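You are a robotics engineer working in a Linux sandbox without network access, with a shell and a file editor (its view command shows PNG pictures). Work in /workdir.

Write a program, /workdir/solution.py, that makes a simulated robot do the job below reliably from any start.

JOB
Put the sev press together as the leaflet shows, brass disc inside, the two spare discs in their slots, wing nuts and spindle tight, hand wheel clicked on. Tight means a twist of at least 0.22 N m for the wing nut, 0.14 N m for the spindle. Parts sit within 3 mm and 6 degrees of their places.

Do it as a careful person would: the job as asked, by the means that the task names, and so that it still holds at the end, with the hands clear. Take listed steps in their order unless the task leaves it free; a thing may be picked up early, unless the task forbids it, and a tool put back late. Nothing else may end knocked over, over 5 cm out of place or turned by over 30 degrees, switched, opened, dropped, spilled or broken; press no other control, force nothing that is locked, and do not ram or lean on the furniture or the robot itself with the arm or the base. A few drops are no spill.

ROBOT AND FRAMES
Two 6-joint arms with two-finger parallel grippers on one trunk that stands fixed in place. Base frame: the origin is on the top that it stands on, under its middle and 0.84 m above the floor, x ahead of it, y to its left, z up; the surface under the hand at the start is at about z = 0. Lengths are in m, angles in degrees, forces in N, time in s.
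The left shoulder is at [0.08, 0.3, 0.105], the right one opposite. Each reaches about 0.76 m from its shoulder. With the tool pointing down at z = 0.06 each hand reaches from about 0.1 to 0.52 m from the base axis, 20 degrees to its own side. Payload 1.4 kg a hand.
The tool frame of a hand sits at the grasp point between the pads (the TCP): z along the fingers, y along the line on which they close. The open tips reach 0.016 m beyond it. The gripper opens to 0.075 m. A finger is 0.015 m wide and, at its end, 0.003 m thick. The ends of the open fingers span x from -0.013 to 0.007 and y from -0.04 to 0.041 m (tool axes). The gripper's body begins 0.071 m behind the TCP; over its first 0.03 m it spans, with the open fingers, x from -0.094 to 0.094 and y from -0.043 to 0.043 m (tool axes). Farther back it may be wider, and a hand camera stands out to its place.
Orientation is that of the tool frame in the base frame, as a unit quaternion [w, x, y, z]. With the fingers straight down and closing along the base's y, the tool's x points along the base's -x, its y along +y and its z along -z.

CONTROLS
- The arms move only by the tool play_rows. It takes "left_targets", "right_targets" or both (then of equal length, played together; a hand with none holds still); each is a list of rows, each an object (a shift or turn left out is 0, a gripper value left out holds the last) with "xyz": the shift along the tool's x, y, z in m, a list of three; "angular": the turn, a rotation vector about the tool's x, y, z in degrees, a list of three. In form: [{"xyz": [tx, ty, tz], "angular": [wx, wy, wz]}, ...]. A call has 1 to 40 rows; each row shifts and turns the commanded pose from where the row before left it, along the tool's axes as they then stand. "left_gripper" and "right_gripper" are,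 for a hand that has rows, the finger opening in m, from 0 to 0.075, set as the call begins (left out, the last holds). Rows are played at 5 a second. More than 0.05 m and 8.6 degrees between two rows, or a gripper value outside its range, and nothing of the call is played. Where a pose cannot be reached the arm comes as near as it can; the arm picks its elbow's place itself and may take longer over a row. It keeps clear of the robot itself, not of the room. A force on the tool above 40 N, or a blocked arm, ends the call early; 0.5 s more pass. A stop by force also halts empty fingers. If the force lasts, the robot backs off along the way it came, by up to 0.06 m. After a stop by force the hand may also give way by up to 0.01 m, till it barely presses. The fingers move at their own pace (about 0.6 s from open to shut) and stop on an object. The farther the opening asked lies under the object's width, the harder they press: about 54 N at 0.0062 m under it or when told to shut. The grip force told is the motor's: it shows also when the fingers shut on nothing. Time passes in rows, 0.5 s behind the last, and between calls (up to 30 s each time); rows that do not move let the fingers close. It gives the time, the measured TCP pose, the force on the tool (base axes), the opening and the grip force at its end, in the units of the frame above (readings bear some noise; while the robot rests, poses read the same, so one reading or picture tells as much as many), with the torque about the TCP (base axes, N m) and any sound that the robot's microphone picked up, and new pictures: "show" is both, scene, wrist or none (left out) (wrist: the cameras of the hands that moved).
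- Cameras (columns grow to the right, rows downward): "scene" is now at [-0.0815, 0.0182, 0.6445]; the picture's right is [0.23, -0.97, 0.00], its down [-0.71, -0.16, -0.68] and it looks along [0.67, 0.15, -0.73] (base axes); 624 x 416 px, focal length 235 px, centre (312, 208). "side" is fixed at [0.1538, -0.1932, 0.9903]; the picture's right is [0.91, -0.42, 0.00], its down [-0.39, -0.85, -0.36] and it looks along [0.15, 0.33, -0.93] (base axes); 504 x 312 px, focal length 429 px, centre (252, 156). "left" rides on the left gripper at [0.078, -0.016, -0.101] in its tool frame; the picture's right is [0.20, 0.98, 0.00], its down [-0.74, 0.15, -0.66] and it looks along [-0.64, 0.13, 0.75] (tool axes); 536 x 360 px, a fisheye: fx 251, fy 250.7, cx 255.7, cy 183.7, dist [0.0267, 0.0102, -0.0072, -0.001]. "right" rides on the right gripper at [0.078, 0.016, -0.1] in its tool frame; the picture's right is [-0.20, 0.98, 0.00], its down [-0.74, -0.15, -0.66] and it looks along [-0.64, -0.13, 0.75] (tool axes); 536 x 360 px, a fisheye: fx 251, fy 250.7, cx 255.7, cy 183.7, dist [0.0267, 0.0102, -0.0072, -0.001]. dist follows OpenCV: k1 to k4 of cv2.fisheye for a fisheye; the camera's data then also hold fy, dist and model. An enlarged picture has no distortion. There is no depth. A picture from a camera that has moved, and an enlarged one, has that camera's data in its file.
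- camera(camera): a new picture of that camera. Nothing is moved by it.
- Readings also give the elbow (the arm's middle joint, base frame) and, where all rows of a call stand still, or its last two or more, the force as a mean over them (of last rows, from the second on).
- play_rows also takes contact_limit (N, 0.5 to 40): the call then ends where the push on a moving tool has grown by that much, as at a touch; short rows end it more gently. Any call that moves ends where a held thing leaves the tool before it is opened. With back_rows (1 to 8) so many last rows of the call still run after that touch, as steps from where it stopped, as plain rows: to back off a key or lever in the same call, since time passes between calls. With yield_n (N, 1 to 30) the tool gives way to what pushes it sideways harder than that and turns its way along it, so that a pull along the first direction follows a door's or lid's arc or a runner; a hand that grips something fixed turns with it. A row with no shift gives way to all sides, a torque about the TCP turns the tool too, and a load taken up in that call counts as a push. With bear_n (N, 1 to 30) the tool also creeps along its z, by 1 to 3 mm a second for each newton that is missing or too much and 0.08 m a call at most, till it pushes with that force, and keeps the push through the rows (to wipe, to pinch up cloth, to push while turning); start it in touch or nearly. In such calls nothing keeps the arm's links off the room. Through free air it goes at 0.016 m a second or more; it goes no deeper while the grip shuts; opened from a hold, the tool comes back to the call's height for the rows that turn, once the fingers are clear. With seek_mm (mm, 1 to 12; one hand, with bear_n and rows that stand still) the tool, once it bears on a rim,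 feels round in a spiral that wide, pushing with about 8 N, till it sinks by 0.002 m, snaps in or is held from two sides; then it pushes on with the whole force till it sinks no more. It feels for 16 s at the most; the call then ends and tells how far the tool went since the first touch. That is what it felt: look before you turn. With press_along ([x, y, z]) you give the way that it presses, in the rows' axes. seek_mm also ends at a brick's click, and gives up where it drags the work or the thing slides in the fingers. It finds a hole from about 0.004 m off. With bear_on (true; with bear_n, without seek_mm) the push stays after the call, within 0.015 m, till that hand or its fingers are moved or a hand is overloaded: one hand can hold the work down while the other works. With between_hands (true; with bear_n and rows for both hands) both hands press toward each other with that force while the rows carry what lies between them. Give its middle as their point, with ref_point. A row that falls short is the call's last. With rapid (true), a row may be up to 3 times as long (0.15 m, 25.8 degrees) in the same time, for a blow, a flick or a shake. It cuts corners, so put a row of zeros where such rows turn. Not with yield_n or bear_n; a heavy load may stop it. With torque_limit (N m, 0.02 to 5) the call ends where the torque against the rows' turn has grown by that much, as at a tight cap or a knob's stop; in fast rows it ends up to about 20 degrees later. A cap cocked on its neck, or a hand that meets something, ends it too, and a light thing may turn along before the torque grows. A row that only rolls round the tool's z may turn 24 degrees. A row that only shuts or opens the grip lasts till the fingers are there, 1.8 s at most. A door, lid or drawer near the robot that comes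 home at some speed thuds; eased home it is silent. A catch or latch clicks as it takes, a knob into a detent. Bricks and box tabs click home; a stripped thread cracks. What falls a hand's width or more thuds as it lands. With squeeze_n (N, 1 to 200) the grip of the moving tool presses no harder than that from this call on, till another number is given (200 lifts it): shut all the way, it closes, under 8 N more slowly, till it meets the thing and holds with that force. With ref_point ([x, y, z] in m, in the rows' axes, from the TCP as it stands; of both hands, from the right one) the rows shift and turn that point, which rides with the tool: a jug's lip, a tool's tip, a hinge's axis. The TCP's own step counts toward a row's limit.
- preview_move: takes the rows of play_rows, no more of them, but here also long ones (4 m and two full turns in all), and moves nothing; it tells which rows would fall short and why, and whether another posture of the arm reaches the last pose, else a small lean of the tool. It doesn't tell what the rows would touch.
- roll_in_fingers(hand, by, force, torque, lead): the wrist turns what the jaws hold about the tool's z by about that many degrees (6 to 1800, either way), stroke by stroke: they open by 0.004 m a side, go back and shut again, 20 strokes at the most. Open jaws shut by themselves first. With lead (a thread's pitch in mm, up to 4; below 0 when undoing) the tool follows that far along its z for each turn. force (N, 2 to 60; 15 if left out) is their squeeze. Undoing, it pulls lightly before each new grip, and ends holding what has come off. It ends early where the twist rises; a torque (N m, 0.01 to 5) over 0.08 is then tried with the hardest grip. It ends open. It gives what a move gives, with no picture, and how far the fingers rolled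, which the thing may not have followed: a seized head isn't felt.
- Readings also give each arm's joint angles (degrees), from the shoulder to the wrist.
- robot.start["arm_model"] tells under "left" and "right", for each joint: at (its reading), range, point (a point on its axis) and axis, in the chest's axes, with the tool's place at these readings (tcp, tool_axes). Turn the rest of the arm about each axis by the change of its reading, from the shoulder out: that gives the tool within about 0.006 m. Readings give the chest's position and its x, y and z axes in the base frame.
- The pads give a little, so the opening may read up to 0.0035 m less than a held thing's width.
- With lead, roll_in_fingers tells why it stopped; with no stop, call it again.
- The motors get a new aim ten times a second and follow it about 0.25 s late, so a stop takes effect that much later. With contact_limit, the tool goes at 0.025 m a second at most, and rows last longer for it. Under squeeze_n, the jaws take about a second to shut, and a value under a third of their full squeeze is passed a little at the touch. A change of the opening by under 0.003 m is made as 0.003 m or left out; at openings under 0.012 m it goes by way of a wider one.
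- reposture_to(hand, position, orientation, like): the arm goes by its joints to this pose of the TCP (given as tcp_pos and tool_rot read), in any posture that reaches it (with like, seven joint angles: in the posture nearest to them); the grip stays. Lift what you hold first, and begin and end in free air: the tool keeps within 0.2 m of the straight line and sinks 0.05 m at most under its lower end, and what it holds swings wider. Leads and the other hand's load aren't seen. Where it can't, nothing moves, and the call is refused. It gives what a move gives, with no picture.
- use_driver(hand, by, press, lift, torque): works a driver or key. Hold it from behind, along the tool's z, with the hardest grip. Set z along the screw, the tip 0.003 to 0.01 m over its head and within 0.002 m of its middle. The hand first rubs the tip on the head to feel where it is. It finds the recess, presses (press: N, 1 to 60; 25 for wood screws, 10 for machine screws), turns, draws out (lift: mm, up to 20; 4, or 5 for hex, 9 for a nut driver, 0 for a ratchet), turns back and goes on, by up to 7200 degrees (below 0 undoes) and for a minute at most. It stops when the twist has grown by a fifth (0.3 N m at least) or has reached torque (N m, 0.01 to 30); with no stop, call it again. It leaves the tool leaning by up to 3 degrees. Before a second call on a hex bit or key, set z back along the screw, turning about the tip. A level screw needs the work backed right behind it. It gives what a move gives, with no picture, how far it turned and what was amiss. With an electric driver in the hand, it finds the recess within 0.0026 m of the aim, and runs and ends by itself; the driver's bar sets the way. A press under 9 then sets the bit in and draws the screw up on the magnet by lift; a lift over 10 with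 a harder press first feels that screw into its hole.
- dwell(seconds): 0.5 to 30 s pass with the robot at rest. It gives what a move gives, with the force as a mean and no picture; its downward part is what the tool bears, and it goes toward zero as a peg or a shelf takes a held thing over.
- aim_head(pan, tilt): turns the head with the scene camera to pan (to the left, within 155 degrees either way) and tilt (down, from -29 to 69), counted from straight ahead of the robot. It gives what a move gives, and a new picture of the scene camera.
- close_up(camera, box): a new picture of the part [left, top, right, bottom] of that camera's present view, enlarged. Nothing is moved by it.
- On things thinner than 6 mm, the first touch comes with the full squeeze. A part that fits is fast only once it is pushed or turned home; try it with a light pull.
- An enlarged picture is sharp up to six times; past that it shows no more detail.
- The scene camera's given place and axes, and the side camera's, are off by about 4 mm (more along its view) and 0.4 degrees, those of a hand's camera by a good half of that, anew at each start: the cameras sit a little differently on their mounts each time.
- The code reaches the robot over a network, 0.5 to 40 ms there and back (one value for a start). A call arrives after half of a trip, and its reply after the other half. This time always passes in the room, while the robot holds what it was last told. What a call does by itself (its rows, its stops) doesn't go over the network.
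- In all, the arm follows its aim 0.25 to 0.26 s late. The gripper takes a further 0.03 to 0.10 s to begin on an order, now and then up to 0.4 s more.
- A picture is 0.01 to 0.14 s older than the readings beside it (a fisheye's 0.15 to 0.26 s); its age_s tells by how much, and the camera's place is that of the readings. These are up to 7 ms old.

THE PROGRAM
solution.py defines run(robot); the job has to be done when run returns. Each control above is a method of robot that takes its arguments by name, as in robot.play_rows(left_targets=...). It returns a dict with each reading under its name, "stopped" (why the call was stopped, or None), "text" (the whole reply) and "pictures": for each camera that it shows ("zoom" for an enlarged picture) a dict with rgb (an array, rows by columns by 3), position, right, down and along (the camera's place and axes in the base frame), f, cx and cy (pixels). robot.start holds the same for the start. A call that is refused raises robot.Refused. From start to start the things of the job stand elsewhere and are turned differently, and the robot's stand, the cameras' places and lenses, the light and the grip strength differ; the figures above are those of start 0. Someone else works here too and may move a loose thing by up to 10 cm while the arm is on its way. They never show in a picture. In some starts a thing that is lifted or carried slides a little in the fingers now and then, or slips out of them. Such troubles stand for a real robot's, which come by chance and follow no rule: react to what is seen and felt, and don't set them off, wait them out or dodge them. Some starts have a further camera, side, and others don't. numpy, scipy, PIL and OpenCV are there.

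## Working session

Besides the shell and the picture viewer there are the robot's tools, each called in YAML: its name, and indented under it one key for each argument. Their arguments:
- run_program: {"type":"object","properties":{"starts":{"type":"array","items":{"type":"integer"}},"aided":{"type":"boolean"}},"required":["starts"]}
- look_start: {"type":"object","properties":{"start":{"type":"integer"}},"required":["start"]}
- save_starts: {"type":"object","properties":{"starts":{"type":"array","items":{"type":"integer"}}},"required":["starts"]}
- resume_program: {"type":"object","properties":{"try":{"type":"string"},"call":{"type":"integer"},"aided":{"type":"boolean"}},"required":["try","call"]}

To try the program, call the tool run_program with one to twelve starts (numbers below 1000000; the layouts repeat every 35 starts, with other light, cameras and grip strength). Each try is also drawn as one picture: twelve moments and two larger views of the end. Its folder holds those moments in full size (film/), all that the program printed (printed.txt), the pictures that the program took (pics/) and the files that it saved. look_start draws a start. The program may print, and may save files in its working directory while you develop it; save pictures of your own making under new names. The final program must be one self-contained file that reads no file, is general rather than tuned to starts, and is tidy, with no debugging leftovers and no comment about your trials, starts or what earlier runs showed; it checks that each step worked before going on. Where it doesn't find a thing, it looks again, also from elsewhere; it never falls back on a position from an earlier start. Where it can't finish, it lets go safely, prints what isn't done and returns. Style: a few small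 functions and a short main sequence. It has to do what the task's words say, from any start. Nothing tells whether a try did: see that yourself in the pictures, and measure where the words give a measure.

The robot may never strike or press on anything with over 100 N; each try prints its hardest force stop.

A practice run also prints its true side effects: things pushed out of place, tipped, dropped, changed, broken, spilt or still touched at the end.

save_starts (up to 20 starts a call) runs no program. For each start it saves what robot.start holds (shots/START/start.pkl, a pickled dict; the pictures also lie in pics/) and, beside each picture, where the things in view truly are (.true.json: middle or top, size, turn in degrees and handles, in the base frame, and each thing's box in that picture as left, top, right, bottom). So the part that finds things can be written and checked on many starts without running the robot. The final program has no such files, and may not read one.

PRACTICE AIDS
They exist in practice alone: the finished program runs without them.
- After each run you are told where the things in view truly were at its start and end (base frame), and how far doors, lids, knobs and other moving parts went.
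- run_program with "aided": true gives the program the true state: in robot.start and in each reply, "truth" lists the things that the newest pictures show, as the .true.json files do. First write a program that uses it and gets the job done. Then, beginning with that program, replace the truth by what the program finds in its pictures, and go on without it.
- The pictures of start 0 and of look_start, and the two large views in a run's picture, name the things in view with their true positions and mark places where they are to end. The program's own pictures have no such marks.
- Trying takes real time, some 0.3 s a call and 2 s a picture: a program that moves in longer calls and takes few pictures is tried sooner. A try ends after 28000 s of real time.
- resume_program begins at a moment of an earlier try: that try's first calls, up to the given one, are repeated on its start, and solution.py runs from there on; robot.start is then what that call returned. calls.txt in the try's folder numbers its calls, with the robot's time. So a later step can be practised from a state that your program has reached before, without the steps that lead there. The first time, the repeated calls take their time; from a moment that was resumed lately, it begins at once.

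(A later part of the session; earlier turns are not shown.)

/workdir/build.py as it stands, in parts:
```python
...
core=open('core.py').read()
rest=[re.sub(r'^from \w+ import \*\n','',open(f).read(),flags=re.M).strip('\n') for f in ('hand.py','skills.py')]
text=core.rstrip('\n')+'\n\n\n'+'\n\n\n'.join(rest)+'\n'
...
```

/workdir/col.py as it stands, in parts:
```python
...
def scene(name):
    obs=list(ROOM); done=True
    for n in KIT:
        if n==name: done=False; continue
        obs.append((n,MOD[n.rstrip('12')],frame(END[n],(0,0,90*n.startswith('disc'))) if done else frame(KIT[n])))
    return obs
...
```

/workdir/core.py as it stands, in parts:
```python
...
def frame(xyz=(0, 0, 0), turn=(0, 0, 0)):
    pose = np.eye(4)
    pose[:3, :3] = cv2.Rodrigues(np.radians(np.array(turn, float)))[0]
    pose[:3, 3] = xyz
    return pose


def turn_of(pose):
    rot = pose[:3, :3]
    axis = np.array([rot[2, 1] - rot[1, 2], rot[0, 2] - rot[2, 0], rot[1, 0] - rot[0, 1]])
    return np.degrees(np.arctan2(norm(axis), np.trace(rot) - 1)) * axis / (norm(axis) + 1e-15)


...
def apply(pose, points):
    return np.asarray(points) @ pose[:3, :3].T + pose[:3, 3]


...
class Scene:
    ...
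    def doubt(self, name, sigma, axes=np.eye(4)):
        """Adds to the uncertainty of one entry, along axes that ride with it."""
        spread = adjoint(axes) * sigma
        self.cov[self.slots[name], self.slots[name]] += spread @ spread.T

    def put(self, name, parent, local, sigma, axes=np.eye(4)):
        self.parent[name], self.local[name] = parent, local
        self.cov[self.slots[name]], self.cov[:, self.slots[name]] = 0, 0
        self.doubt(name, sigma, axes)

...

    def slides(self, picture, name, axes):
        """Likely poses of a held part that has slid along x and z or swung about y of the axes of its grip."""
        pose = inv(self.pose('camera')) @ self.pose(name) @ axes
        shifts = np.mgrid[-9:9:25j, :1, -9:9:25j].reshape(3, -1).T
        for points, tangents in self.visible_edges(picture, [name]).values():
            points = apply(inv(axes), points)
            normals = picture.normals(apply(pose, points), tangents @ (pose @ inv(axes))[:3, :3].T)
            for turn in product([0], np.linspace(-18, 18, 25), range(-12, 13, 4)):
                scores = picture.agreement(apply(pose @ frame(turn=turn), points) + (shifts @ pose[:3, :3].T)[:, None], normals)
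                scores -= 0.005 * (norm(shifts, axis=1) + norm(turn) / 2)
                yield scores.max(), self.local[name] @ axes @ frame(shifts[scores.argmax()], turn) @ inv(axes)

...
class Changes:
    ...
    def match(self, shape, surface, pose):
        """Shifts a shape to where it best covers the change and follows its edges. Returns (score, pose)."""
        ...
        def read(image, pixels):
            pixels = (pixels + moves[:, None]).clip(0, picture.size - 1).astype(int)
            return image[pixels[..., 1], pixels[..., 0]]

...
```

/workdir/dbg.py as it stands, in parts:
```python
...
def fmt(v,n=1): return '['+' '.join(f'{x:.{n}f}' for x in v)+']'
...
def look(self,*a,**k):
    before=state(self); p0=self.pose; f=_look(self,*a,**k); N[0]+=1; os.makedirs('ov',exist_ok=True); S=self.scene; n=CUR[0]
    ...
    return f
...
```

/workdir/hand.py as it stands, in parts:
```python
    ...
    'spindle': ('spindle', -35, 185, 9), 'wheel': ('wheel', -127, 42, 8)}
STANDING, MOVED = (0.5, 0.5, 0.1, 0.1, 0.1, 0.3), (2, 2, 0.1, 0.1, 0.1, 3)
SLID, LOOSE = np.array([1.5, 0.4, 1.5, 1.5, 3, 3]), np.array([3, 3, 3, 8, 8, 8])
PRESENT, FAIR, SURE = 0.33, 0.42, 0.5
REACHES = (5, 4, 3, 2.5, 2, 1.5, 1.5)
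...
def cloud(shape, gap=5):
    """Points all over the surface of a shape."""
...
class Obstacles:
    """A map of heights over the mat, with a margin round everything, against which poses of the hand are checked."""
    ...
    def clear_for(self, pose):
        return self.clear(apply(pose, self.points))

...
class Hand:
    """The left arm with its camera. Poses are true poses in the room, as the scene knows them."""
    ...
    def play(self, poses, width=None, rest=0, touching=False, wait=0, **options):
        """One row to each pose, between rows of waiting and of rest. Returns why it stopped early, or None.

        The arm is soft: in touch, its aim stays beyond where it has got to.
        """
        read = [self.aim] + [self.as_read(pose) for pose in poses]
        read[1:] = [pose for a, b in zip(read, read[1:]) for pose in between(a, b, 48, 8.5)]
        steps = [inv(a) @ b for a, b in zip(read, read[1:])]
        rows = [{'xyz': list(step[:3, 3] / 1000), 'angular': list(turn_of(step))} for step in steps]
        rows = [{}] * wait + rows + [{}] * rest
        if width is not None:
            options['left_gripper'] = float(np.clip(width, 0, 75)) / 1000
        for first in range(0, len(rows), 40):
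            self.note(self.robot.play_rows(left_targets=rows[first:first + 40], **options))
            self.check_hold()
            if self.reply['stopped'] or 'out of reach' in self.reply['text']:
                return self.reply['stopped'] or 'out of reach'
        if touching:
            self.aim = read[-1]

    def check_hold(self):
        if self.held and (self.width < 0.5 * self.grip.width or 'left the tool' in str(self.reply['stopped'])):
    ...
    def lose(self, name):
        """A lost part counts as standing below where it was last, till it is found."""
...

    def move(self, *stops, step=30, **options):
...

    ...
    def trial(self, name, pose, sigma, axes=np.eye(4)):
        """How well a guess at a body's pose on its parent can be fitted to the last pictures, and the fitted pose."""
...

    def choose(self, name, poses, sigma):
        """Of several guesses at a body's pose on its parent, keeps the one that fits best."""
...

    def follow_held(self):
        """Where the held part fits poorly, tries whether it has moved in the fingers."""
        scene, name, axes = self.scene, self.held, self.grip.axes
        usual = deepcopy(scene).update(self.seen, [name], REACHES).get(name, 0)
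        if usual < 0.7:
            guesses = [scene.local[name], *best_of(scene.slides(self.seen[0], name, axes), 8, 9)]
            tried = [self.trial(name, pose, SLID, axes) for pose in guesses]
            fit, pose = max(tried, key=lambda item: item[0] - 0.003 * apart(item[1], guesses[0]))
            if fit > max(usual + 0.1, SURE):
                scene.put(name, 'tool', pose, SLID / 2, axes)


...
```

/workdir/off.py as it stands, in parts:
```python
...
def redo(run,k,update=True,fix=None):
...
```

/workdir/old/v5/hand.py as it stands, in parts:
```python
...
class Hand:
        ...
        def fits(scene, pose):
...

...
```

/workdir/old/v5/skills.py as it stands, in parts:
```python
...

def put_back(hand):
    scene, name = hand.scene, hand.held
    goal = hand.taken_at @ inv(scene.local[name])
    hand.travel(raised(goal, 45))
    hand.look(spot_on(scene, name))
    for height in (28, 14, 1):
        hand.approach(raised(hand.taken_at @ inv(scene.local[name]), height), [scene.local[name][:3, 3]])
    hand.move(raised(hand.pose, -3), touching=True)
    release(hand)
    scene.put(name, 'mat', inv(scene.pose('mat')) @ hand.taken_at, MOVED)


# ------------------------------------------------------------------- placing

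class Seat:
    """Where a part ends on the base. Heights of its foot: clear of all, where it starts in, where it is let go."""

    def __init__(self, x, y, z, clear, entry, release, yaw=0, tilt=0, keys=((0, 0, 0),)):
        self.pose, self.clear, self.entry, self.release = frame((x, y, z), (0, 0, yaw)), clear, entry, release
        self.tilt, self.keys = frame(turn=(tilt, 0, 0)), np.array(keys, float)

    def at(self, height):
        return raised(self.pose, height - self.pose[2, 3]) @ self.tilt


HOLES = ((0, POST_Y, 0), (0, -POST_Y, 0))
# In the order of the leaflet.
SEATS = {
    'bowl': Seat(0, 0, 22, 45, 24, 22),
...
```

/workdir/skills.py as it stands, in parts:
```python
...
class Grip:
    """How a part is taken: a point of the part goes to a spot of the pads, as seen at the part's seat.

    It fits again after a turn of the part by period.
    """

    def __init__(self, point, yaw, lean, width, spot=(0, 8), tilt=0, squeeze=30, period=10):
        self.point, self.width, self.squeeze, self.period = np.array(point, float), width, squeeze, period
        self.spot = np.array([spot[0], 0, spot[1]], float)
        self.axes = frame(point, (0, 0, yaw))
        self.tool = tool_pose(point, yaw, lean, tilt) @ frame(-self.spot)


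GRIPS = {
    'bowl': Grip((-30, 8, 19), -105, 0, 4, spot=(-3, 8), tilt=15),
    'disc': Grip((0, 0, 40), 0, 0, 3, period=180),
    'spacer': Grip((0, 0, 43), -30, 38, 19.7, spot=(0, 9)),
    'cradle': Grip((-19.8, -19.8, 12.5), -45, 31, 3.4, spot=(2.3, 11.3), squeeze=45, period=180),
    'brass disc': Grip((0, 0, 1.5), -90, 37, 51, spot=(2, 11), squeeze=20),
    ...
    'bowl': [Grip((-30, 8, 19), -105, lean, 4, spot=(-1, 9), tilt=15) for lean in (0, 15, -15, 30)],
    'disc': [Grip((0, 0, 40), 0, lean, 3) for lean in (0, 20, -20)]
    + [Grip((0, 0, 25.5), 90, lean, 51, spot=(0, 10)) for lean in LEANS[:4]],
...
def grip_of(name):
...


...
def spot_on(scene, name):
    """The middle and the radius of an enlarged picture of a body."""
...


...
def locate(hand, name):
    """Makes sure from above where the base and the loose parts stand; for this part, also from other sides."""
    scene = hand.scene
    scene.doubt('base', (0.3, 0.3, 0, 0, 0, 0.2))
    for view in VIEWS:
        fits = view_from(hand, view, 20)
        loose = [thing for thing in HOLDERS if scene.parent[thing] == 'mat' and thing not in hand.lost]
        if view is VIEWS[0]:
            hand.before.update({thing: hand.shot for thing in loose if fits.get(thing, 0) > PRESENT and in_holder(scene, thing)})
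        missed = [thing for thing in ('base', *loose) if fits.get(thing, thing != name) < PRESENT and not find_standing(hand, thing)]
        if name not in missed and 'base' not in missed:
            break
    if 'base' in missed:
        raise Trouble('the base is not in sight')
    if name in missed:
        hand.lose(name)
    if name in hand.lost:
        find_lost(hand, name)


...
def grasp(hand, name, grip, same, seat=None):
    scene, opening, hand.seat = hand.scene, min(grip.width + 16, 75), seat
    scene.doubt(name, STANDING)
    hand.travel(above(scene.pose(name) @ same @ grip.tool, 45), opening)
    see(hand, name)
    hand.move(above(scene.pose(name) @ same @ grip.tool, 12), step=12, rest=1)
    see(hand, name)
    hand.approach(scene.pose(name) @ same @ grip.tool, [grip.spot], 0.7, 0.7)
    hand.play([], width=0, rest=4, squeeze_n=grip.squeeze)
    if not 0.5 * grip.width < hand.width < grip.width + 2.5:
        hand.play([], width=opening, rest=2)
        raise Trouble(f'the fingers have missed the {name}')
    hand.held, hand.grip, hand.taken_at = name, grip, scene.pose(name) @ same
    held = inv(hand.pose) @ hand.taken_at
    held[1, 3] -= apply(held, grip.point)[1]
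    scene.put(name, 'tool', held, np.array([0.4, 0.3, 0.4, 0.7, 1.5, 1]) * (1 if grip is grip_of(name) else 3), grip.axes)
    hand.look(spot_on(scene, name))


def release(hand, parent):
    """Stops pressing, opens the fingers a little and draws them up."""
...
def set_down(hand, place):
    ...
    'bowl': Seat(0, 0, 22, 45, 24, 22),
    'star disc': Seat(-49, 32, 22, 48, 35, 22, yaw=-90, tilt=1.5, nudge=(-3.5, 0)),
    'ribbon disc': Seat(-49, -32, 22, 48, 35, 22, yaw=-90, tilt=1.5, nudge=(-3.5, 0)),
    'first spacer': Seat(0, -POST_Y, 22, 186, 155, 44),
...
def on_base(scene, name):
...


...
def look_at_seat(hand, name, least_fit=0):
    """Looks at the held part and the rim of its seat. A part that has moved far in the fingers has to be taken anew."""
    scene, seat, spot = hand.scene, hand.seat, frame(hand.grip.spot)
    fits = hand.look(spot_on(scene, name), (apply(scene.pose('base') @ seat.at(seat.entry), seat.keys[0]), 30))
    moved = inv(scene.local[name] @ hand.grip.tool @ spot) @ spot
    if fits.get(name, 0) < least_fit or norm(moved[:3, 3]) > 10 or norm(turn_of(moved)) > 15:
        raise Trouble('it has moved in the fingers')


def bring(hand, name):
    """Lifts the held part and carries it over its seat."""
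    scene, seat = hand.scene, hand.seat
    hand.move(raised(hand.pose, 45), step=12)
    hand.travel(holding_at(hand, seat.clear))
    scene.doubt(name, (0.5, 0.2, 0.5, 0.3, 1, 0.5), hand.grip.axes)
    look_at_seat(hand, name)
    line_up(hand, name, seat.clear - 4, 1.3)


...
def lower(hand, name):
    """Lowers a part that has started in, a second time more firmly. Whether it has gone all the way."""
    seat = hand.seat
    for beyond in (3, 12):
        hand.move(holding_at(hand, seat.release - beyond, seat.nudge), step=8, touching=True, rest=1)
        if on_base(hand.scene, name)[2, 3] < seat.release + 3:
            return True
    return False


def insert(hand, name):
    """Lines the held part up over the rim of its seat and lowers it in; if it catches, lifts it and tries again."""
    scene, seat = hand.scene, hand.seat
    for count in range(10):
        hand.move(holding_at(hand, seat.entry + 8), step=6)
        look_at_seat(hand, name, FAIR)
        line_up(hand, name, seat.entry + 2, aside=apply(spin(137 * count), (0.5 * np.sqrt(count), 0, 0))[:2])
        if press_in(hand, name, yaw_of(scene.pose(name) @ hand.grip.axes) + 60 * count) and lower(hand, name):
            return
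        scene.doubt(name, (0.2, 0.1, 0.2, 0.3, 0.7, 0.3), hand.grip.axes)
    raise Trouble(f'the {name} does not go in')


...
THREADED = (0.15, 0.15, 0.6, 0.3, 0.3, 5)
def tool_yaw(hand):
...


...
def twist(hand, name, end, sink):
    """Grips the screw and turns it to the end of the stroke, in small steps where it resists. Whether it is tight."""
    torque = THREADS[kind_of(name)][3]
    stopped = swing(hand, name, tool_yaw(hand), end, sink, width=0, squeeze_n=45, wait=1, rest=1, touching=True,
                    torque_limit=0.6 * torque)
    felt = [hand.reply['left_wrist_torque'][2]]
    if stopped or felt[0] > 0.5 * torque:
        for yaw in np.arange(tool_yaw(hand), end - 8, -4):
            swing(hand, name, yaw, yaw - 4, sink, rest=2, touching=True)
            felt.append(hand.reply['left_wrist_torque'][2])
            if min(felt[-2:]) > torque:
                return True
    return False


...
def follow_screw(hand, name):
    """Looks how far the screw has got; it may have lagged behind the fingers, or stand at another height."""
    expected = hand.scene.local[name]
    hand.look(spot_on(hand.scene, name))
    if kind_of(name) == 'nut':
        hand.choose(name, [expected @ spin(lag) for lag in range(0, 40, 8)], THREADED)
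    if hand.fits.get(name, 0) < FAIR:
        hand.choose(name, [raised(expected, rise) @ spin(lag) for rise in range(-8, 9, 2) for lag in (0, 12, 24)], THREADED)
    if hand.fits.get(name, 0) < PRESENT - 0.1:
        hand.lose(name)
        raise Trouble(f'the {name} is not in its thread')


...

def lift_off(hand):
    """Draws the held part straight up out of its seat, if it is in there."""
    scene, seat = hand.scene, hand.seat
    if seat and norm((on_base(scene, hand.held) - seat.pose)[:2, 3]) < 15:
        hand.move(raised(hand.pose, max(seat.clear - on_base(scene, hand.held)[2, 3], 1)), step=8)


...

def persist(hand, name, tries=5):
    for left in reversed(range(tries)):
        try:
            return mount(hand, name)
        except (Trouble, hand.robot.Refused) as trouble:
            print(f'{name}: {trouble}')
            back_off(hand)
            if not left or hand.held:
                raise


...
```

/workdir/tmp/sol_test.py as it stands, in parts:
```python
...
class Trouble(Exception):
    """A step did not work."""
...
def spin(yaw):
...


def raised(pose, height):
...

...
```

```bash
cd /workdir; python - <<'E'
import re
s=open('skills.py').read()
def rep(a,b,n=1):
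    global s
    assert s.count(a)==n,(a,s.count(a))
    s=s.replace(a,b)
rep('''    It fits again after a turn of the part by period.
    """

    def __init__(self, point, yaw, lean, width, spot=(0, 8), tilt=0, squeeze=30, period=10):
''','''    It fits again after a turn of the part by period. Play tells along and about which axes the part can move in it.
    """

    def __init__(self, point, yaw, lean, width, spot=(0, 8), tilt=0, squeeze=30, period=10, play=(1, 1, 1, 1, 1, 1)):
''')
rep("self.spot = np.array([spot[0], 0, spot[1]], float)","self.spot, self.play = np.array([spot[0], 0, spot[1]], float), np.array(play)")
rep("GRIPS = {\n    'bowl': Grip(","BY_ITS_FACES = (1, 0.3, 1, 0.1, 1, 0.1)\nGRIPS = {\n    'bowl': Grip(")
rep("Grip((0, 0, 40), 0, 0, 3, period=180)","Grip((0, 0, 40), 0, 0, 3, period=180, play=BY_ITS_FACES)")
rep("Grip((0, 0, 40), 0, lean, 3) for","Grip((0, 0, 40), 0, lean, 3, play=BY_ITS_FACES) for")
rep('''    held = inv(hand.pose) @ hand.taken_at
    held[1, 3] -= apply(held, grip.point)[1]
    scene.put(name, 'tool', held, np.array([0.4, 0.3, 0.4, 0.7, 1.5, 1]) * (1 if grip is grip_of(name) else 3), grip.axes)
''','''    meant = inv(grip.tool) @ grip.axes
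    off = inv(hand.pose @ meant) @ hand.taken_at @ grip.axes
    held = meant @ frame(off[:3, 3] * (1, 0, 1), turn_of(off) * grip.play[3:]) @ inv(grip.axes)
    scene.put(name, 'tool', held, grip.play * (0.4, 0.3, 0.4, 0.7, 1.5, 1) * (1 if grip is grip_of(name) else 3), grip.axes)
''')
rep("scene.doubt(name, (0.5, 0.2, 0.5, 0.3, 1, 0.5), hand.grip.axes)","scene.doubt(name, hand.grip.play * (0.5, 0.2, 0.5, 0.3, 1, 0.5), hand.grip.axes)")
rep("scene.doubt(name, (0.2, 0.1, 0.2, 0.3, 0.7, 0.3), hand.grip.axes)","scene.doubt(name, hand.grip.play * (0.2, 0.1, 0.2, 0.3, 0.7, 0.3), hand.grip.axes)")
rep("nudge=(-3.5, 0)","nudge=(-4, 0)",2)
rep("for beyond in (3, 12):","for beyond, short in ((3, 3), (12, 6)):")
rep("< seat.release + 3:","< seat.release + short:")
rep("    scene.doubt('base', (0.3, 0.3, 0, 0, 0, 0.2))\n","    scene.doubt('mat', (0.2, 0.2, 0, 0, 0, 0.05))\n    scene.doubt('base', PUSHED)\n")
rep('''        for yaw in np.arange(tool_yaw(hand), end - 8, -4):
''','''        for yaw in np.arange(tool_yaw(hand), end - 8, -4):
            if hand.width < 0.75 * grip_of(name).width:
                break
''')
rep("for lag in range(0, 40, 8)]","for lag in range(0, 180, 10)]")
open('skills.py','w').write(s)
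s=open('hand.py').read()
rep("STANDING, MOVED = (0.5, 0.5, 0.1, 0.1, 0.1, 0.3), (2, 2, 0.1, 0.1, 0.1, 3)","STANDING, PUSHED, MOVED = (0.5, 0.5, 0.1, 0.1, 0.1, 0.3), (0.25, 0.25, 0, 0, 0, 0.2), (2, 2, 0.1, 0.1, 0.1, 3)")
rep('''        if width is not None:
            options''','''        if touching:
            self.scene.doubt('base', PUSHED)
        if width is not None:
            options''')
rep("The arm is soft: in touch, its aim stays beyond where it has got to.","The arm is soft: in touch, its aim stays beyond where it has got to. A touch may shift the base.")
rep("tried = [self.trial(name, pose, SLID, axes) for pose in guesses]","tried = [self.trial(name, pose, SLID * play, axes) for pose in guesses]")
rep("scene, name, axes = self.scene, self.held, self.grip.axes","scene, name, axes, play = self.scene, self.held, self.grip.axes, self.grip.play")
rep("scene.slides(self.seen[0], name, axes)","scene.slides(self.seen[0], name, axes, play[5] == 1)")
rep("scene.put(name, 'tool', pose, SLID / 2, axes)","scene.put(name, 'tool', pose, SLID * play / 2, axes)")
open('hand.py','w').write(s)
s=open('core.py').read()
rep('''    def slides(self, picture, name, axes):
        """Likely poses of a held part that has slid along x and z or swung about y of the axes of its grip."""''','''    def slides(self, picture, name, axes, spins):
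        """Likely poses of a held part that has slid along x and z, swung about y or spun about z of its grip's axes."""''')
rep("range(-12, 13, 4)):\n                scores","range(-12, 13, 4) if spins else [0]):\n                scores")
open('core.py','w').write(s)
E
cat > t52.py <<'E'
# discs: replay the in-hand looks with the flat prior
from off import *
import dbg,re,skills; from skills import *; Hand.look=dbg._look
g=GRIPS['disc']
for f in sorted(glob.glob(f'runs/{sys.argv[1]}*/trace.txt')):
  run=f.split('/')[1]
  for n in ('star disc','ribbon disc'):
    L=[(m[1],m[2],m[3]) for l in open(f) if (m:=re.match(rf'\s+look (\d+) (grasp|bring|insert) {n} fit ([\d.]+).*inhand',l))][:3]
    st=None; out=[]
    for k,who,f0 in L:
        def fix(h):
            S=h.scene; h.grip=g
            if st is None:
                meant=inv(g.tool)@g.axes; off=inv(meant)@S.local[n]@g.axes
                S.put(n,'tool',meant@frame(off[:3,3]*(1,0,1),turn_of(off)*g.play[3:])@inv(g.axes),g.play*(0.4,0.3,0.4,0.7,1.5,1),g.axes)
            else:
                S.put(n,'tool',st[0],(0,)*6); S.cov[S.slots[n],S.slots[n]]=st[1]
                if who=='bring': S.doubt(n,g.play*(0.5,0.2,0.5,0.3,1,0.5),g.axes)
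        h,_=redo(run,k,fix=fix); S=h.scene; st=S.local[n],S.cov[S.slots[n],S.slots[n]].copy()
        out.append(f"{float(f0)*100:.0f}>{h.fits[n]*100:.0f}")
    print(run[-2:],n[:4],*out,dbg.fmt(np.r_[apply(S.local[n],g.point)-g.spot,turn_of(S.local[n]@g.tool)]),flush=True)
E
(OMP_NUM_THREADS=1 python t52.py 039 > tmp/a.txt 2>&1 & OMP_NUM_THREADS=1 python t52.py 038 > tmp/b.txt 2>&1; wait); paste tmp/a.txt tmp/b.txt
```

```text
38 star 83>79 91>90 90>91 [-0.3 -0.1 -0.6 0.0 0.1 0.0]	28 star 87>87 88>88 91>92 [-0.1 -0.1 -2.3 -0.0 0.2 -0.0]
38 ribb 86>86 92>92 94>94 [0.2 -0.0 -2.6 0.0 0.4 0.0]	28 ribb 76>83 75>88 69>94 [0.0 -0.1 -1.0 0.0 -0.2 -0.0]
39 star 83>83 88>88 94>94 [-0.0 0.0 -1.2 -0.0 0.5 -0.0]	29 star 84>85 72>94 70>93 [2.9 -0.0 5.1 -0.3 -0.7 -0.0]
39 ribb 88>87 94>94 92>92 [-0.0 -0.1 -1.5 0.0 -0.2 0.0]	29 ribb 80>85 81>85 77>96 [0.1 -0.0 -2.1 0.0 -0.5 0.1]
40 star 83>80 93>93 91>91 [-1.7 0.0 -3.4 0.0 -0.1 0.1]	30 star 79>91 89>92 90>90 [-0.5 -0.0 -1.1 0.1 0.3 0.0]
40 ribb 81>79 92>94 92>92 [-1.2 -0.0 -1.7 0.0 -0.8 0.0]	30 ribb 82>84 86>88 94>96 [1.0 -0.1 2.2 -0.1 1.7 -0.1]
41 star 80>89 94>95 95>95 [0.5 -0.0 -0.4 0.1 0.7 -0.0]	31 star 85>86 94>94 93>93 [0.5 -0.0 0.9 0.1 -0.7 -0.1]
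41 ribb 80>89 72>87 73>90 [0.6 -0.0 -1.5 0.0 0.4 0.0]	31 ribb 76>87 79>92 70>86 [-0.9 -0.0 -2.1 0.0 -0.5 0.0]
42 star 81>78 78>83 75>88 [0.1 0.0 -2.3 0.0 0.2 0.1]	32 star 81>82 94>94 93>93 [-0.6 -0.0 -1.5 0.0 -0.2 0.1]
42 ribb 80>86 74>90 72>94 [-0.4 0.0 -1.4 0.0 -0.0 0.1]	32 ribb 81>82 91>93 94>95 [-0.4 -0.1 -0.2 0.1 -0.7 0.0]
43 star 83>82 90>90 91>91 [0.3 -0.0 -1.2 0.1 0.4 0.1]	33 star 82>80 94>93 93>93 [-0.5 -0.0 0.1 0.0 -0.1 -0.0]
43 ribb 83>80 85>84 88>95 [0.0 -0.0 -2.0 0.1 0.0 0.1]	33 ribb 83>87 91>93 90>91 [-1.4 -0.0 -1.8 0.0 0.1 -0.0]
44 star 74>75 70>87 71>88 [2.8 -0.1 3.2 -0.3 2.2 0.1]	34 star 81>80 92>91 87>87 [0.2 -0.1 -1.9 0.0 -0.1 0.0]
44 ribb 77>72 86>86 92>92 [-0.9 -0.0 -2.8 0.0 0.2 0.1]	34 ribb 77>76 78>76 81>90 [-0.5 -0.1 -0.8 0.1 -0.4 0.1]
45 star 83>79 87>88 93>94 [0.1 -0.0 -1.4 0.1 0.6 0.1]	35 star 81>88 88>89 94>95 [0.5 0.0 -1.2 0.1 1.0 0.1]
45 ribb 79>86 92>95 95>95 [-1.5 -0.0 -3.2 0.1 0.5 0.1]	35 ribb 82>86 79>93 86>97 [-0.1 0.0 -2.5 0.1 0.4 0.1]
46 star 89>88 93>93 91>91 [0.5 -0.1 -0.7 0.1 0.2 0.0]	36 star 82>83 95>95 88>92 [0.8 -0.3 -1.1 0.0 -0.9 -0.0]
46 ribb 80>80 91>94 91>95 [1.4 -0.1 0.5 -0.1 0.8 0.0]	36 ribb 81>78 93>94 95>95 [-0.6 -0.1 -0.9 0.0 -0.1 0.0]
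47 star 86>87 95>94 93>93 [0.1 -0.0 -1.2 0.0 -0.2 0.0]	37 star 80>86 70>87 62>88 [-0.2 -0.1 -1.5 -0.0 -0.3 0.0]
47 ribb 79>87 74>91 91>93 [-0.3 -0.0 -1.5 0.1 0.0 0.0]	37 ribb 81>83 85>88 93>94 [-0.5 -0.0 -0.7 -0.0 0.1 0.0]
```

```bash
cd /workdir; grep -H "RAISED" runs/0{26,28,29,33,38,39}_*/trace.txt | cut -c6-200 | sed 's/trace.txt//; s/miss.*w/w/' | cut -c1-150
```

```text
026_start9/:#335 t303 pick n4 tool [-122.6 196.3 115.3 -0.7 161.8 0.3] w 4 (left hand): the held thing left the
028_start7/:#226 t197 travel n15 tool [-23.1 -16.7 222.7 57.4 137.7 -15.3] w 15 (left hand): the held thing left
029_start22/:#148 t124 travel n15 tool [-47.9 202.2 150.1 1.7 142.4 -1.0] w 4 (left hand): the held thing left
029_start24/:#268 t243 travel n24 tool [-61.2 82.3 195.2 44.9 143.3 -5.4] w 17 (left hand): the held thing left
029_start7/:#375 t323 pick n4 tool [-131.6 118.5 106.5 13.6 153.5 -3.1] w 4 (left hand): the held thing left th
038_start28/:#334 t291 travel n12 tool [-111.4 152.0 153.2 28.5 156.5 -5.3] w 3 (left hand): the held thing
038_start30/:#136 t118 travel n15 tool [-41.2 245.7 105.3 11.8 141.6 -4.5] w 1 (left hand): the held thing
038_start30/:#210 t176 bring n4 tool [-35.9 292.6 100.1 -83.7 119.9 29.5] w 4 (left hand): the held thing left th
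038_start32/:#28 t25 travel n22 tool [-108.4 224.0 150.6 -41.7 154.4 16.6] w 5 (left hand): the held thing left 
038_start32/:#923 t1128 travel n10 tool [-131.7 41.7 80.9 -13.0 149.6 3.3] w 1 (left hand): the held thing l
038_start36/:#189 t166 bring n4 tool [-38.2 297.0 102.0 -24.5 140.1 8.3] w 4 (left hand): the held thing left the to
038_start36/:#310 t273 travel n24 tool [-1.2 288.7 130.1 -81.0 122.9 27.3] w 3 (left hand): the held thing left th
039_start41/:#237 t215 travel n10 tool [-39.5 297.0 103.2 -12.4 141.4 3.8] w 1 (left hand): the held thing le
```

```bash
cd /workdir; grep -c "find_standing" runs/03[89]_*/trace.txt | tr '\n' ' '; echo; grep -h -E "look [0-9]+ (bring|insert|dip) " runs/03[389]_*/trace.txt | sed -E 's/.*look [0-9]+ [a-z]+ (.*) fit .* base ([0-9.]+) at.*/\2 \1/' | sort -n | head -8; grep -h -E "look [0-9]+ view_from" runs/03[389]_*/trace.txt | sed -E 's/.*look [0-9]+ [a-z_]+ (.*) fit ([0-9.]+) base ([0-9.]+) at.*/\3 \2 \1/' | sort -n | head -5;  grep -h -E "look [0-9]+ follow_screw" runs/03[389]_*/trace.txt | sed -E 's/.*look [0-9]+ [a-z_]+ (.*) fit ([0-9.]+) base ([0-9.]+) at.*/\2 \3 \1/' | sort -n | head -12; grep -h -E "look [0-9]+ grasp.*inhand" runs/03[389]_*/trace.txt | sed -E 's/.*look [0-9]+ [a-z_]+ (.*) fit ([0-9.]+) base ([0-9.]+) at (\[[^]]*\]).*/\1 \4/' | python -c "
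import sys,numpy as np,skills
for l in sys.stdin:
    n,v=l.split(' ['); v=np.array(v.strip(']\n').split(),float); d=v[:2]-skills.HOLDERS[n][1:3]
    if np.hypot(*d)>6: print(n,v)
"
```

```text
runs/038_start28/trace.txt:0 runs/038_start29/trace.txt:0 runs/038_start30/trace.txt:0 runs/038_start31/trace.txt:0 runs/038_start32/trace.txt:0 runs/038_start33/trace.txt:1 runs/038_start34/trace.txt:1 runs/038_start35/trace.txt:0 runs/038_start36/trace.txt:1 runs/038_start37/trace.txt:0 runs/039_start38/trace.txt:0 runs/039_start39/trace.txt:0 runs/039_start40/trace.txt:5 runs/039_start41/trace.txt:0 runs/039_start42/trace.txt:0 runs/039_start43/trace.txt:0 runs/039_start44/trace.txt:1 runs/039_start45/trace.txt:0 runs/039_start46/trace.txt:2 runs/039_start47/trace.txt:0 
0.36 spindle
0.44 spindle
0.46 first nut
0.46 spindle
0.46 wheel
0.47 spindle
0.48 wheel
0.50 wheel
0.48 0.84 wheel
0.49 0.63 second nut
0.50 0.57 spindle
0.50 0.73 wheel
0.51 0.54 spindle
0.23 0.42 second nut
0.25 0.47 second nut
0.25 0.72 spindle
0.26 0.66 spindle
0.26 0.68 spindle
0.27 0.64 spindle
0.27 0.70 spindle
0.27 0.74 spindle
0.28 0.68 spindle
0.28 0.68 spindle
0.28 0.70 spindle
0.29 0.63 spindle
ring [ 3.720e+01  2.287e+02  1.630e+01 -1.800e+00  5.000e-01 -1.000e-01]
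bowl [-1.151e+02  2.800e+02  8.900e+00 -1.000e-01 -7.000e-01  1.572e+02]
ring [ 37.7 227.8  16.2  -1.6   0.3   1. ]
brass disc [  22.9  299.2   15.9   -0.3   -1.3 -169.9]
ring [ 3.84e+01  2.29e+02  1.62e+01 -2.50e+00  1.00e-01  1.00e+00]
ring [ 36.9 228.2  16.3  -1.5   0.3   0.4]
ring [ 37.7 228.3  16.7  -2.7   0.4   0.8]
wheel [-129.    71.     8.1    0.7   -0.    46.2]
ring [ 37.1 227.8  16.5  -2.6   0.6   0.3]
ring [ 37.4 227.8  16.4  -2.3   0.3   0.5]
ring [ 37.4 228.4  16.8  -2.1   0.4   1.1]
ring [ 3.720e+01  2.288e+02  1.620e+01 -2.100e+00  2.000e-01 -0.000e+00]
ring [ 3.730e+01  2.287e+02  1.650e+01 -2.500e+00 -0.000e+00  2.000e-01]
ring [ 37.3 228.9  17.3  -2.5   0.4   1. ]
```

```bash
cd /workdir; cat > t53.py <<'E'
from off import *
import dbg,re,skills; from skills import *; Hand.look=dbg._look
R=np.random.default_rng(1)
if sys.argv[1]=='base':
  for run in ('039_start38','039_start45'):
    for l in open(f'runs/{run}/trace.txt'):
        if m:=re.match(r'\s+look (\d+) (bring) (.*) fit ([\d.]+) base ([\d.]+)',l):
            def fix(h):
                h.grip=grip_of(m[3]); h.scene.local['base']=h.scene.local['base']@frame(apply(spin(R.uniform(0,360)),(R.uniform(15,80),0,0)))
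            h,_=redo(run,m[1],fix=fix); print(m[3][:6],m[5],f"{h.fits.get('base',0):.2f}",end=' | ',flush=True)
else:
  for f in sorted(glob.glob('runs/039*/trace.txt')):
    for l in open(f):
        if (m:=re.match(r'\s+look (\d+) follow_screw spindle fit ([\d.]+)',l)) and float(m[2])<.3:
            h,_=redo(f.split('/')[1],m[1],update=False); e=h.scene.local['spindle']; Hand.look(h)
            print(m[2],*[f"{h.trial('spindle',e@spin(l),THREADED)[0]:.2f}" for l in range(0,30,5)])
E
(OMP_NUM_THREADS=1 python t53.py base > tmp/a.txt 2>&1 & OMP_NUM_THREADS=1 python t53.py sp > tmp/b.txt 2>&1; wait); cat tmp/a.txt; echo; head -20 tmp/b.txt
```

```text
bowl 0.65 0.09 | star d 0.73 0.08 | ribbon 0.76 0.17 | first  0.79 0.07 | second 0.80 0.22 | cradle 0.76 0.10 | brass  0.79 0.30 | ring 0.67 0.17 | barrel 0.70 0.14 | piston 0.73 0.10 | bridge 0.80 0.17 | first  0.54 0.00 | second 0.74 0.10 | spindl 0.60 0.12 | wheel 0.59 0.16 | bowl 0.65 0.13 | star d 0.73 0.05 | ribbon 0.70 0.15 | first  0.74 0.09 | second 0.82 0.18 | cradle 0.74 0.09 | brass  0.79 0.16 | ring 0.63 0.12 | barrel 0.67 0.10 | piston 0.72 0.08 | bridge 0.77 0.13 | first  0.56 0.11 | second 0.73 0.09 | spindl 0.67 0.04 | wheel 0.59 0.07 | 
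```

```bash
cd /workdir; grep -c -E "follow_screw spindle fit 0.[23]" runs/03[389]_*/trace.txt | grep -v ":0"; sed -i 's#runs/039\*/trace#runs/038*/trace#' t53.py; timeout 300 python t53.py sp | head -12
```

```text
runs/038_start31/trace.txt:60
0.25 0.24 0.24 0.26 0.26 0.26 0.24
0.27 0.28 0.28 0.29 0.28 0.28 0.30
0.26 0.27 0.26 0.29 0.31 0.31 0.28
0.29 0.29 0.29 0.30 0.32 0.31 0.29
0.26 0.27 0.27 0.24 0.23 0.24 0.25
0.29 0.28 0.29 0.27 0.31 0.28 0.29
0.28 0.28 0.27 0.30 0.31 0.29 0.29
0.27 0.26 0.27 0.29 0.31 0.29 0.27
0.29 0.29 0.28 0.29 0.31 0.30 0.30
0.28 0.28 0.27 0.30 0.30 0.30 0.30
0.29 0.29 0.30 0.29 0.30 0.31 0.30
0.27 0.26 0.30 0.28 0.27 0.27 0.27
```

```bash
cd /workdir; python - <<'E'
s=open('skills.py').read()
def rep(a,b,n=1):
    global s
    assert s.count(a)==n,(a,s.count(a))
    s=s.replace(a,b)
i=s.index("    expected = hand.scene.local[name]\n"); j=s.index("        hand.lose(name)\n        raise Trouble(f'the {name} is not in its thread')")
s=s[:i]+'''    expected, lags = hand.scene.local[name], range(0, grip_of(name).period, 10)
    hand.look(spot_on(hand.scene, name))
    for enough, rises in ((CLEAR, [0]), (SURE, range(-8, 9, 2))):
        if hand.fits.get(name, 0) < enough:
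            hand.choose(name, [raised(expected, rise) @ spin(lag) for rise in rises for lag in lags], THREADED)
    if hand.fits.get(name, 0) < FAIR:
'''+s[j:]
rep('''    if fits.get(name, 0) < least_fit or norm''','''    if fits.get('base', 0) < PRESENT:
        raise Trouble('the base is not where it was thought to be')
    if fits.get(name, 0) < least_fit or norm''')
i=s.index("def lift_off(hand):"); j=s.index("def persist(")
s=s[:i]+'''def put_back(hand):
    """Draws the held part up out of its seat, if it is in there, and sets it down where it was taken."""
    seat, pose = hand.seat, on_base(hand.scene, hand.held)
    if seat and norm((pose - seat.pose)[:2, 3]) < 15 and pose[2, 3] < seat.clear:
        hand.move(raised(hand.pose, seat.clear - pose[2, 3]), step=8)
    set_down(hand, hand.taken_at)


def put_below(hand):
    """The last resort: lowers the held part onto whatever is under it."""
    lowest = apply(hand.scene.pose(hand.held), cloud(hand.scene.shape[hand.held]))[:, 2].min()
    hand.move(raised(hand.pose, -lowest), step=5, contact_limit=8)
    hand.lost.add(hand.held)
    release(hand, 'mat')


def back_off(hand):
    """Sets down what the hand holds, and lifts the hand."""
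    for put in (put_back, put_below):
        with suppress(Trouble, hand.robot.Refused):
            if hand.held:
                put(hand)
    with suppress(Trouble, hand.robot.Refused):
        if not Obstacles(hand.scene, hand.width, 14).clear_for(hand.pose):
            hand.move(raised(hand.pose, 40), step=10)


'''+s[j:]
open('skills.py','w').write(s)
s=open('hand.py').read()
rep("PRESENT, FAIR, SURE = 0.33, 0.42, 0.5","PRESENT, FAIR, SURE, CLEAR = 0.33, 0.42, 0.5, 0.7")
rep("if usual < 0.7:","if usual < CLEAR:")
open('hand.py','w').write(s)
E
python -c "import skills"; ls runs/037_start*/printed.txt | while read f; do echo $f; cat $f | cut -c1-140; done
```

```text
runs/037_start0/printed.txt
DROP bowl row 18/22
bowl: it has slipped from the fingers
 found [-72 -11 37] tilt 40 #55 L12 26s
OK bowl
DROP first spacer row 10/16
first spacer: it has slipped from the fingers
 found [-35 1 33] tilt 0 #134 L26 19s
first spacer: the first spacer is not in sight
 found [-35 1 33] tilt 0 #162 L31 17s
first spacer: the first spacer is not in sight
 found [-35 1 33] tilt 0 #190 L36 20s
first spacer: the first spacer is not in sight
FAILED first spacer
runs/037_start1/printed.txt
DROP first spacer row 8/16
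first spacer: it has slipped from the fingers
 found [-59 115 18] tilt 91 #53 L12 13s
 spare lean -75 w19.7 124
first spacer: no free way
 spare lean 80 w19.7 84
OK first spacer
DROP second spacer row 7/14
second spacer: it has slipped from the fingers
 found [-11 152 33] tilt 0 #182 L31 12s
second spacer: the second spacer is not in sight
 found [-11 152 33] tilt 0 #208 L35 12s
second spacer: the second spacer is not in sight
 found [-11 152 33] tilt 0 #234 L39 12s
second spacer: the second spacer is not in sight
FAILED second spacer
runs/037_start2/printed.txt
DROP second spacer row 9/11
second spacer: it has slipped from the fingers
 found [-3 83 47] tilt 0 #93 L19 14s
OK second spacer
DROP brass disc row 6/21
brass disc: it has slipped from the fingers
 found [-21 225 17] tilt 17 #233 L49 13s
brass disc: no room to take the brass disc
brass disc: no room to take the brass disc
brass disc: no room to take the brass disc
FAILED brass disc
runs/037_start3/printed.txt
DROP brass disc row 16/20
brass disc: it has slipped from the fingers
 found [-72 11 33] tilt 90 #179 L35 16s
brass disc: no room to take the brass disc
brass disc: no room to take the brass disc
brass disc: no room to take the brass disc
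FAILED brass disc
runs/037_start4/printed.txt
brass disc: no room to take the brass disc
brass disc: no room to take the brass disc
brass disc: no room to take the brass disc
brass disc: no room to take the brass disc
FAILED brass disc
runs/037_start5/printed.txt
 spare lean 25 w51 94.5
STOP 195 out of reach
DROP barrel row 8/12
barrel: it has slipped from the fingers
 found [-120 -33 34] tilt 91 #283 L66 18s
 spare lean -75 w51 83.7
OK barrel
DROP piston row 12/15
piston: it has slipped from the fingers
 found [-26 6 36] tilt 0 #424 L104 16s
piston: the piston is not in sight
 found [-26 6 36] tilt 0 #475 L118 17s
piston: the piston is not in sight
 found [-26 6 36] tilt 0 #526 L132 17s
piston: the piston is not in sight
FAILED piston
runs/037_start6/printed.txt
DROP cradle row 7/16
cradle: it has slipped from the fingers
 found [118 159 30] tilt 0 #137 L31 168s
cradle: the fingers have missed the cradle
cradle: the fingers have missed the cradle
STOP 179 stopped in row 2 (left hand): the held thing left the tool; the commanded pose is now the 
cradle: the fingers have missed the cradle
FAILED cradle
runs/037_start7/printed.txt
 spare lean 37 w51 94.5
DROP bridge row 11/12
bridge: it has slipped from the fingers
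 found [-0 -0 17] tilt 0 #314 L61 208s
bridge: the bridge is not in sight
 found [-0 -0 17] tilt 0 #340 L65 205s
bridge: the bridge is not in sight
 found [-0 -0 17] tilt 0 #366 L69 184s
bridge: the bridge is not in sight
FAILED bridge
runs/037_start8/printed.txt
DROP bowl row 16/22
bowl: it has slipped from the fingers
 found [-71 -1 37] tilt 43 #55 L12 25s
OK bowl
 spare lean 37 w51 94.5
DROP first nut row 4/11
first nut: it has slipped from the fingers
 found [-128 -27 18] tilt 0 #456 L83 16s
OK first nut
DROP spindle row 4/14
spindle: it has slipped from the fingers
 found [-51 110 38] tilt 0 #587 L106 11s
spindle: the spindle is not in sight
 found [-51 110 38] tilt 0 #610 L110 11s
spindle: the spindle is not in sight
 found [-51 110 38] tilt 0 #631 L114 11s
spindle: the spindle is not in sight
FAILED spindle
runs/037_start9/printed.txt
DROP star disc row 7/16
star disc: it has slipped from the fingers
 found [-30 130 10] tilt 0 #53 L12 31s
star disc: no room to take the star disc
star disc: no room to take the star disc
star disc: no room to take the star disc
FAILED star disc
DROP cradle row 14/16
cradle: it has slipped from the fingers
 found [1 -0 80] tilt 0 #183 L36 260s
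OK cradle
DROP brass disc row 19/20
brass disc: it has slipped from the fingers
 found [-30 130 10] tilt 0 #230 L45 22s
brass disc: no room to take the brass disc
brass disc: no room to take the brass disc
brass disc: no room to take the brass disc
FAILED brass disc
```

```bash
cd /workdir; cat t40.py | head -40; grep -E "look .* view_from|^#.*RAISED|=====" runs/037_start1/trace.txt | cut -c1-90 | sed -n 1,40p; ls runs/032_start0 | head -30
```

```text
import pickle,glob,sys,time,os,re
import dbg; from dbg import fmt,overlay,mont
from off import *
Hand.look=dbg._look
from fall import *
def before(run,name,view):
    txt=open(f'runs/{run}/trace.txt').read(); i=txt.index('===== '+name)
    k=int(re.search(r'look (\d+) view_from',txt[i:]).group(1)) if view==0 else {1:2,2:4}[view]
    h,p=redo(run,k); return p[0],inv(h.scene.pose('mat'))@h.scene.pose('camera')
def case(s,name,view=0):
    run=f'032_start{s}'; st,d=pickle.load(open(f'runs/{run}/drop_{name}_{view}.pkl','rb')); h=Hand.__new__(Hand); vars(h).update(pickle.loads(st)); S=h.scene
    S.shape[name]=SHAPES[HOLDERS[name][0]]; h.seen=[Picture(d)]; h.fits={}
    return h,before(run,name,view),(h.seen[0],inv(S.pose('mat'))@S.pose('camera'))
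L=[(0,'second spacer'),(0,'barrel'),(1,'star disc'),(1,'ring'),(1,'piston'),(2,'ribbon disc'),(3,'first spacer'),(4,'bowl'),(4,'bridge'),(0,'second nut'),(4,'second nut'),(4,'wheel'),(4,'ribbon disc'),(5,'star disc'),(1,'first spacer'),(5,'spindle')]
if __name__=='__main__':
  ims=[]
  for s,name in L[int(sys.argv[1])::2]:
    h,b,n=case(s,name); S=h.scene; t=time.time(); C=Changes(*n,*b,(S.shape['fingers'],inv(S.local['camera']))); found=list(fallen(S,name,C)); kind=HOLDERS[name][0]; t=time.time()-t
    P=best_of(found,12); res=[]; surf=cloud(SHAPES[kind],3)
    for p in P:
        T=deepcopy(S); T.put(name,'mat',p,LOOSE,middle_of(kind)); f=T.update(h.seen,[name],REACHES).get(name,0); M=T.local[name]@middle_of(kind)
        res.append((f,C.match(SHAPES[kind],surf,T.local[name],0)[0],M[:3,3],np.degrees(np.arccos(M[2,2])),T))
    print(s,name,f'{t:.0f}s',pickle.load(open(f'runs/032_start{s}/drop_{name}_t.pkl','rb')))
    res.sort(key=lambda r:-r[0]*r[1])
    for r in res[:4]: print(f'    {r[1]:.0f} {r[0]:.2f}',fmt(r[2],0),f'{r[3]:.0f}',end='')
    print(flush=True)
    if not res: continue
    T=max(res,key=lambda r:r[0]*r[1])[4]; im=overlay(T,h.seen[0],[name]); u,v=h.seen[0].project(apply(inv(T.pose('camera'))@T.pose(name),middle_of(kind)[:3,3])).clip(55,(480,300)).astype(int)
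    ims.append(cv2.resize(im[v-55:v+55,u-55:u+55],None,fx=2.5,fy=2.5,interpolation=cv2.INTER_CUBIC))
  cv2.imwrite(f'tmp/a{sys.argv[1]}.png',mont(ims,4))
===== first spacer 9 real 19
   look 5 view_from first spacer fit 0.79 base 0.68 at [-35.1 245.0 8.0 -0.0 -0.0 0.0] 
#27 t27 travel n15 tool [-42.7 56.2 202.8 22.2 140.6 -7.3] miss [-35.8 115.8 -32.9] w0.0/0
   look 9 view_from first spacer fit 0.08 base 0.69 at [-37.1 54.4 8.0 -0.0 -0.0 12.1] 
   look 10 view_from first spacer fit 0.07 base 0.67 at [-36.9 54.5 8.0 -0.0 -0.0 12.1] 
   look 11 view_from first spacer fit 0.09 base 0.68 at [-36.7 54.4 8.0 -0.0 -0.0 12.1] 
   look 12 view_from first spacer fit 0.00 base 0.69 at [-36.7 54.4 8.0 0.0 -0.0 12.1] 
   look 17 view_from first spacer fit 0.76 base 0.66 at [-58.9 140.5 17.2 64.8 -77.7 76.2]
===== second spacer 138 real 349
   look 24 view_from second spacer fit 0.76 base 0.68 at [-34.6 300.1 8.0 0.0 -0.1 -0.0] 
#156 t185 travel n13 tool [-17.2 152.5 186.3 -11.1 140.5 4.8] miss [-11.1 87.9 -49.7] w0.0
   look 28 view_from second spacer fit 0.13 base 0.67 at [-10.9 152.7 8.1 -0.0 -0.1 38.6] 
   look 29 view_from second spacer fit 0.10 base 0.67 at [-11.0 152.7 8.1 -0.0 -0.1 38.6] 
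   look 30 view_from second spacer fit 0.11 base 0.69 at [-10.9 152.6 8.1 -0.0 -0.1 38.6] 
   look 31 view_from second spacer fit 0.25 base 0.71 at [-10.7 152.4 8.1 -0.0 -0.1 38.6] 
   look 32 view_from second spacer fit 0.13 base 0.68 at [-10.7 152.4 8.1 -0.0 -0.1 38.6] 
   look 33 view_from second spacer fit 0.13 base 0.67 at [-10.6 152.5 8.1 -0.0 -0.1 38.6] 
   look 34 view_from second spacer fit 0.10 base 0.69 at [-10.7 152.4 8.1 -0.0 -0.1 38.6] 
   look 35 view_from second spacer fit 0.23 base 0.71 at [-10.7 152.4 8.1 -0.0 -0.1 38.6] 
   look 36 view_from second spacer fit 0.14 base 0.67 at [-10.6 152.4 8.1 -0.0 -0.1 38.6] 
   look 37 view_from second spacer fit 0.12 base 0.66 at [-10.6 152.4 8.1 -0.0 -0.1 38.5] 
   look 38 view_from second spacer fit 0.08 base 0.69 at [-10.7 152.4 8.1 -0.0 -0.1 38.6] 
   look 39 view_from second spacer fit 0.25 base 0.70 at [-10.7 152.3 8.1 -0.0 -0.1 38.6] 
calls.txt
ck_barrel.pkl
ck_bowl.pkl
ck_brass disc.pkl
ck_bridge.pkl
ck_ribbon disc.pkl
ck_second nut.pkl
ck_second spacer.pkl
ck_wheel.pkl
drop_barrel_0.pkl
drop_barrel_1.pkl
drop_barrel_2.pkl
drop_barrel_t.pkl
drop_bowl_0.pkl
drop_bowl_1.pkl
drop_bowl_2.pkl
drop_bowl_t.pkl
drop_brass disc_0.pkl
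drop_brass disc_1.pkl
drop_brass disc_2.pkl
drop_brass disc_t.pkl
drop_bridge_0.pkl
drop_bridge_1.pkl
drop_bridge_2.pkl
drop_bridge_t.pkl
drop_ribbon disc_0.pkl
drop_ribbon disc_1.pkl
drop_ribbon disc_2.pkl
drop_ribbon disc_t.pkl
drop_second nut_0.pkl
```

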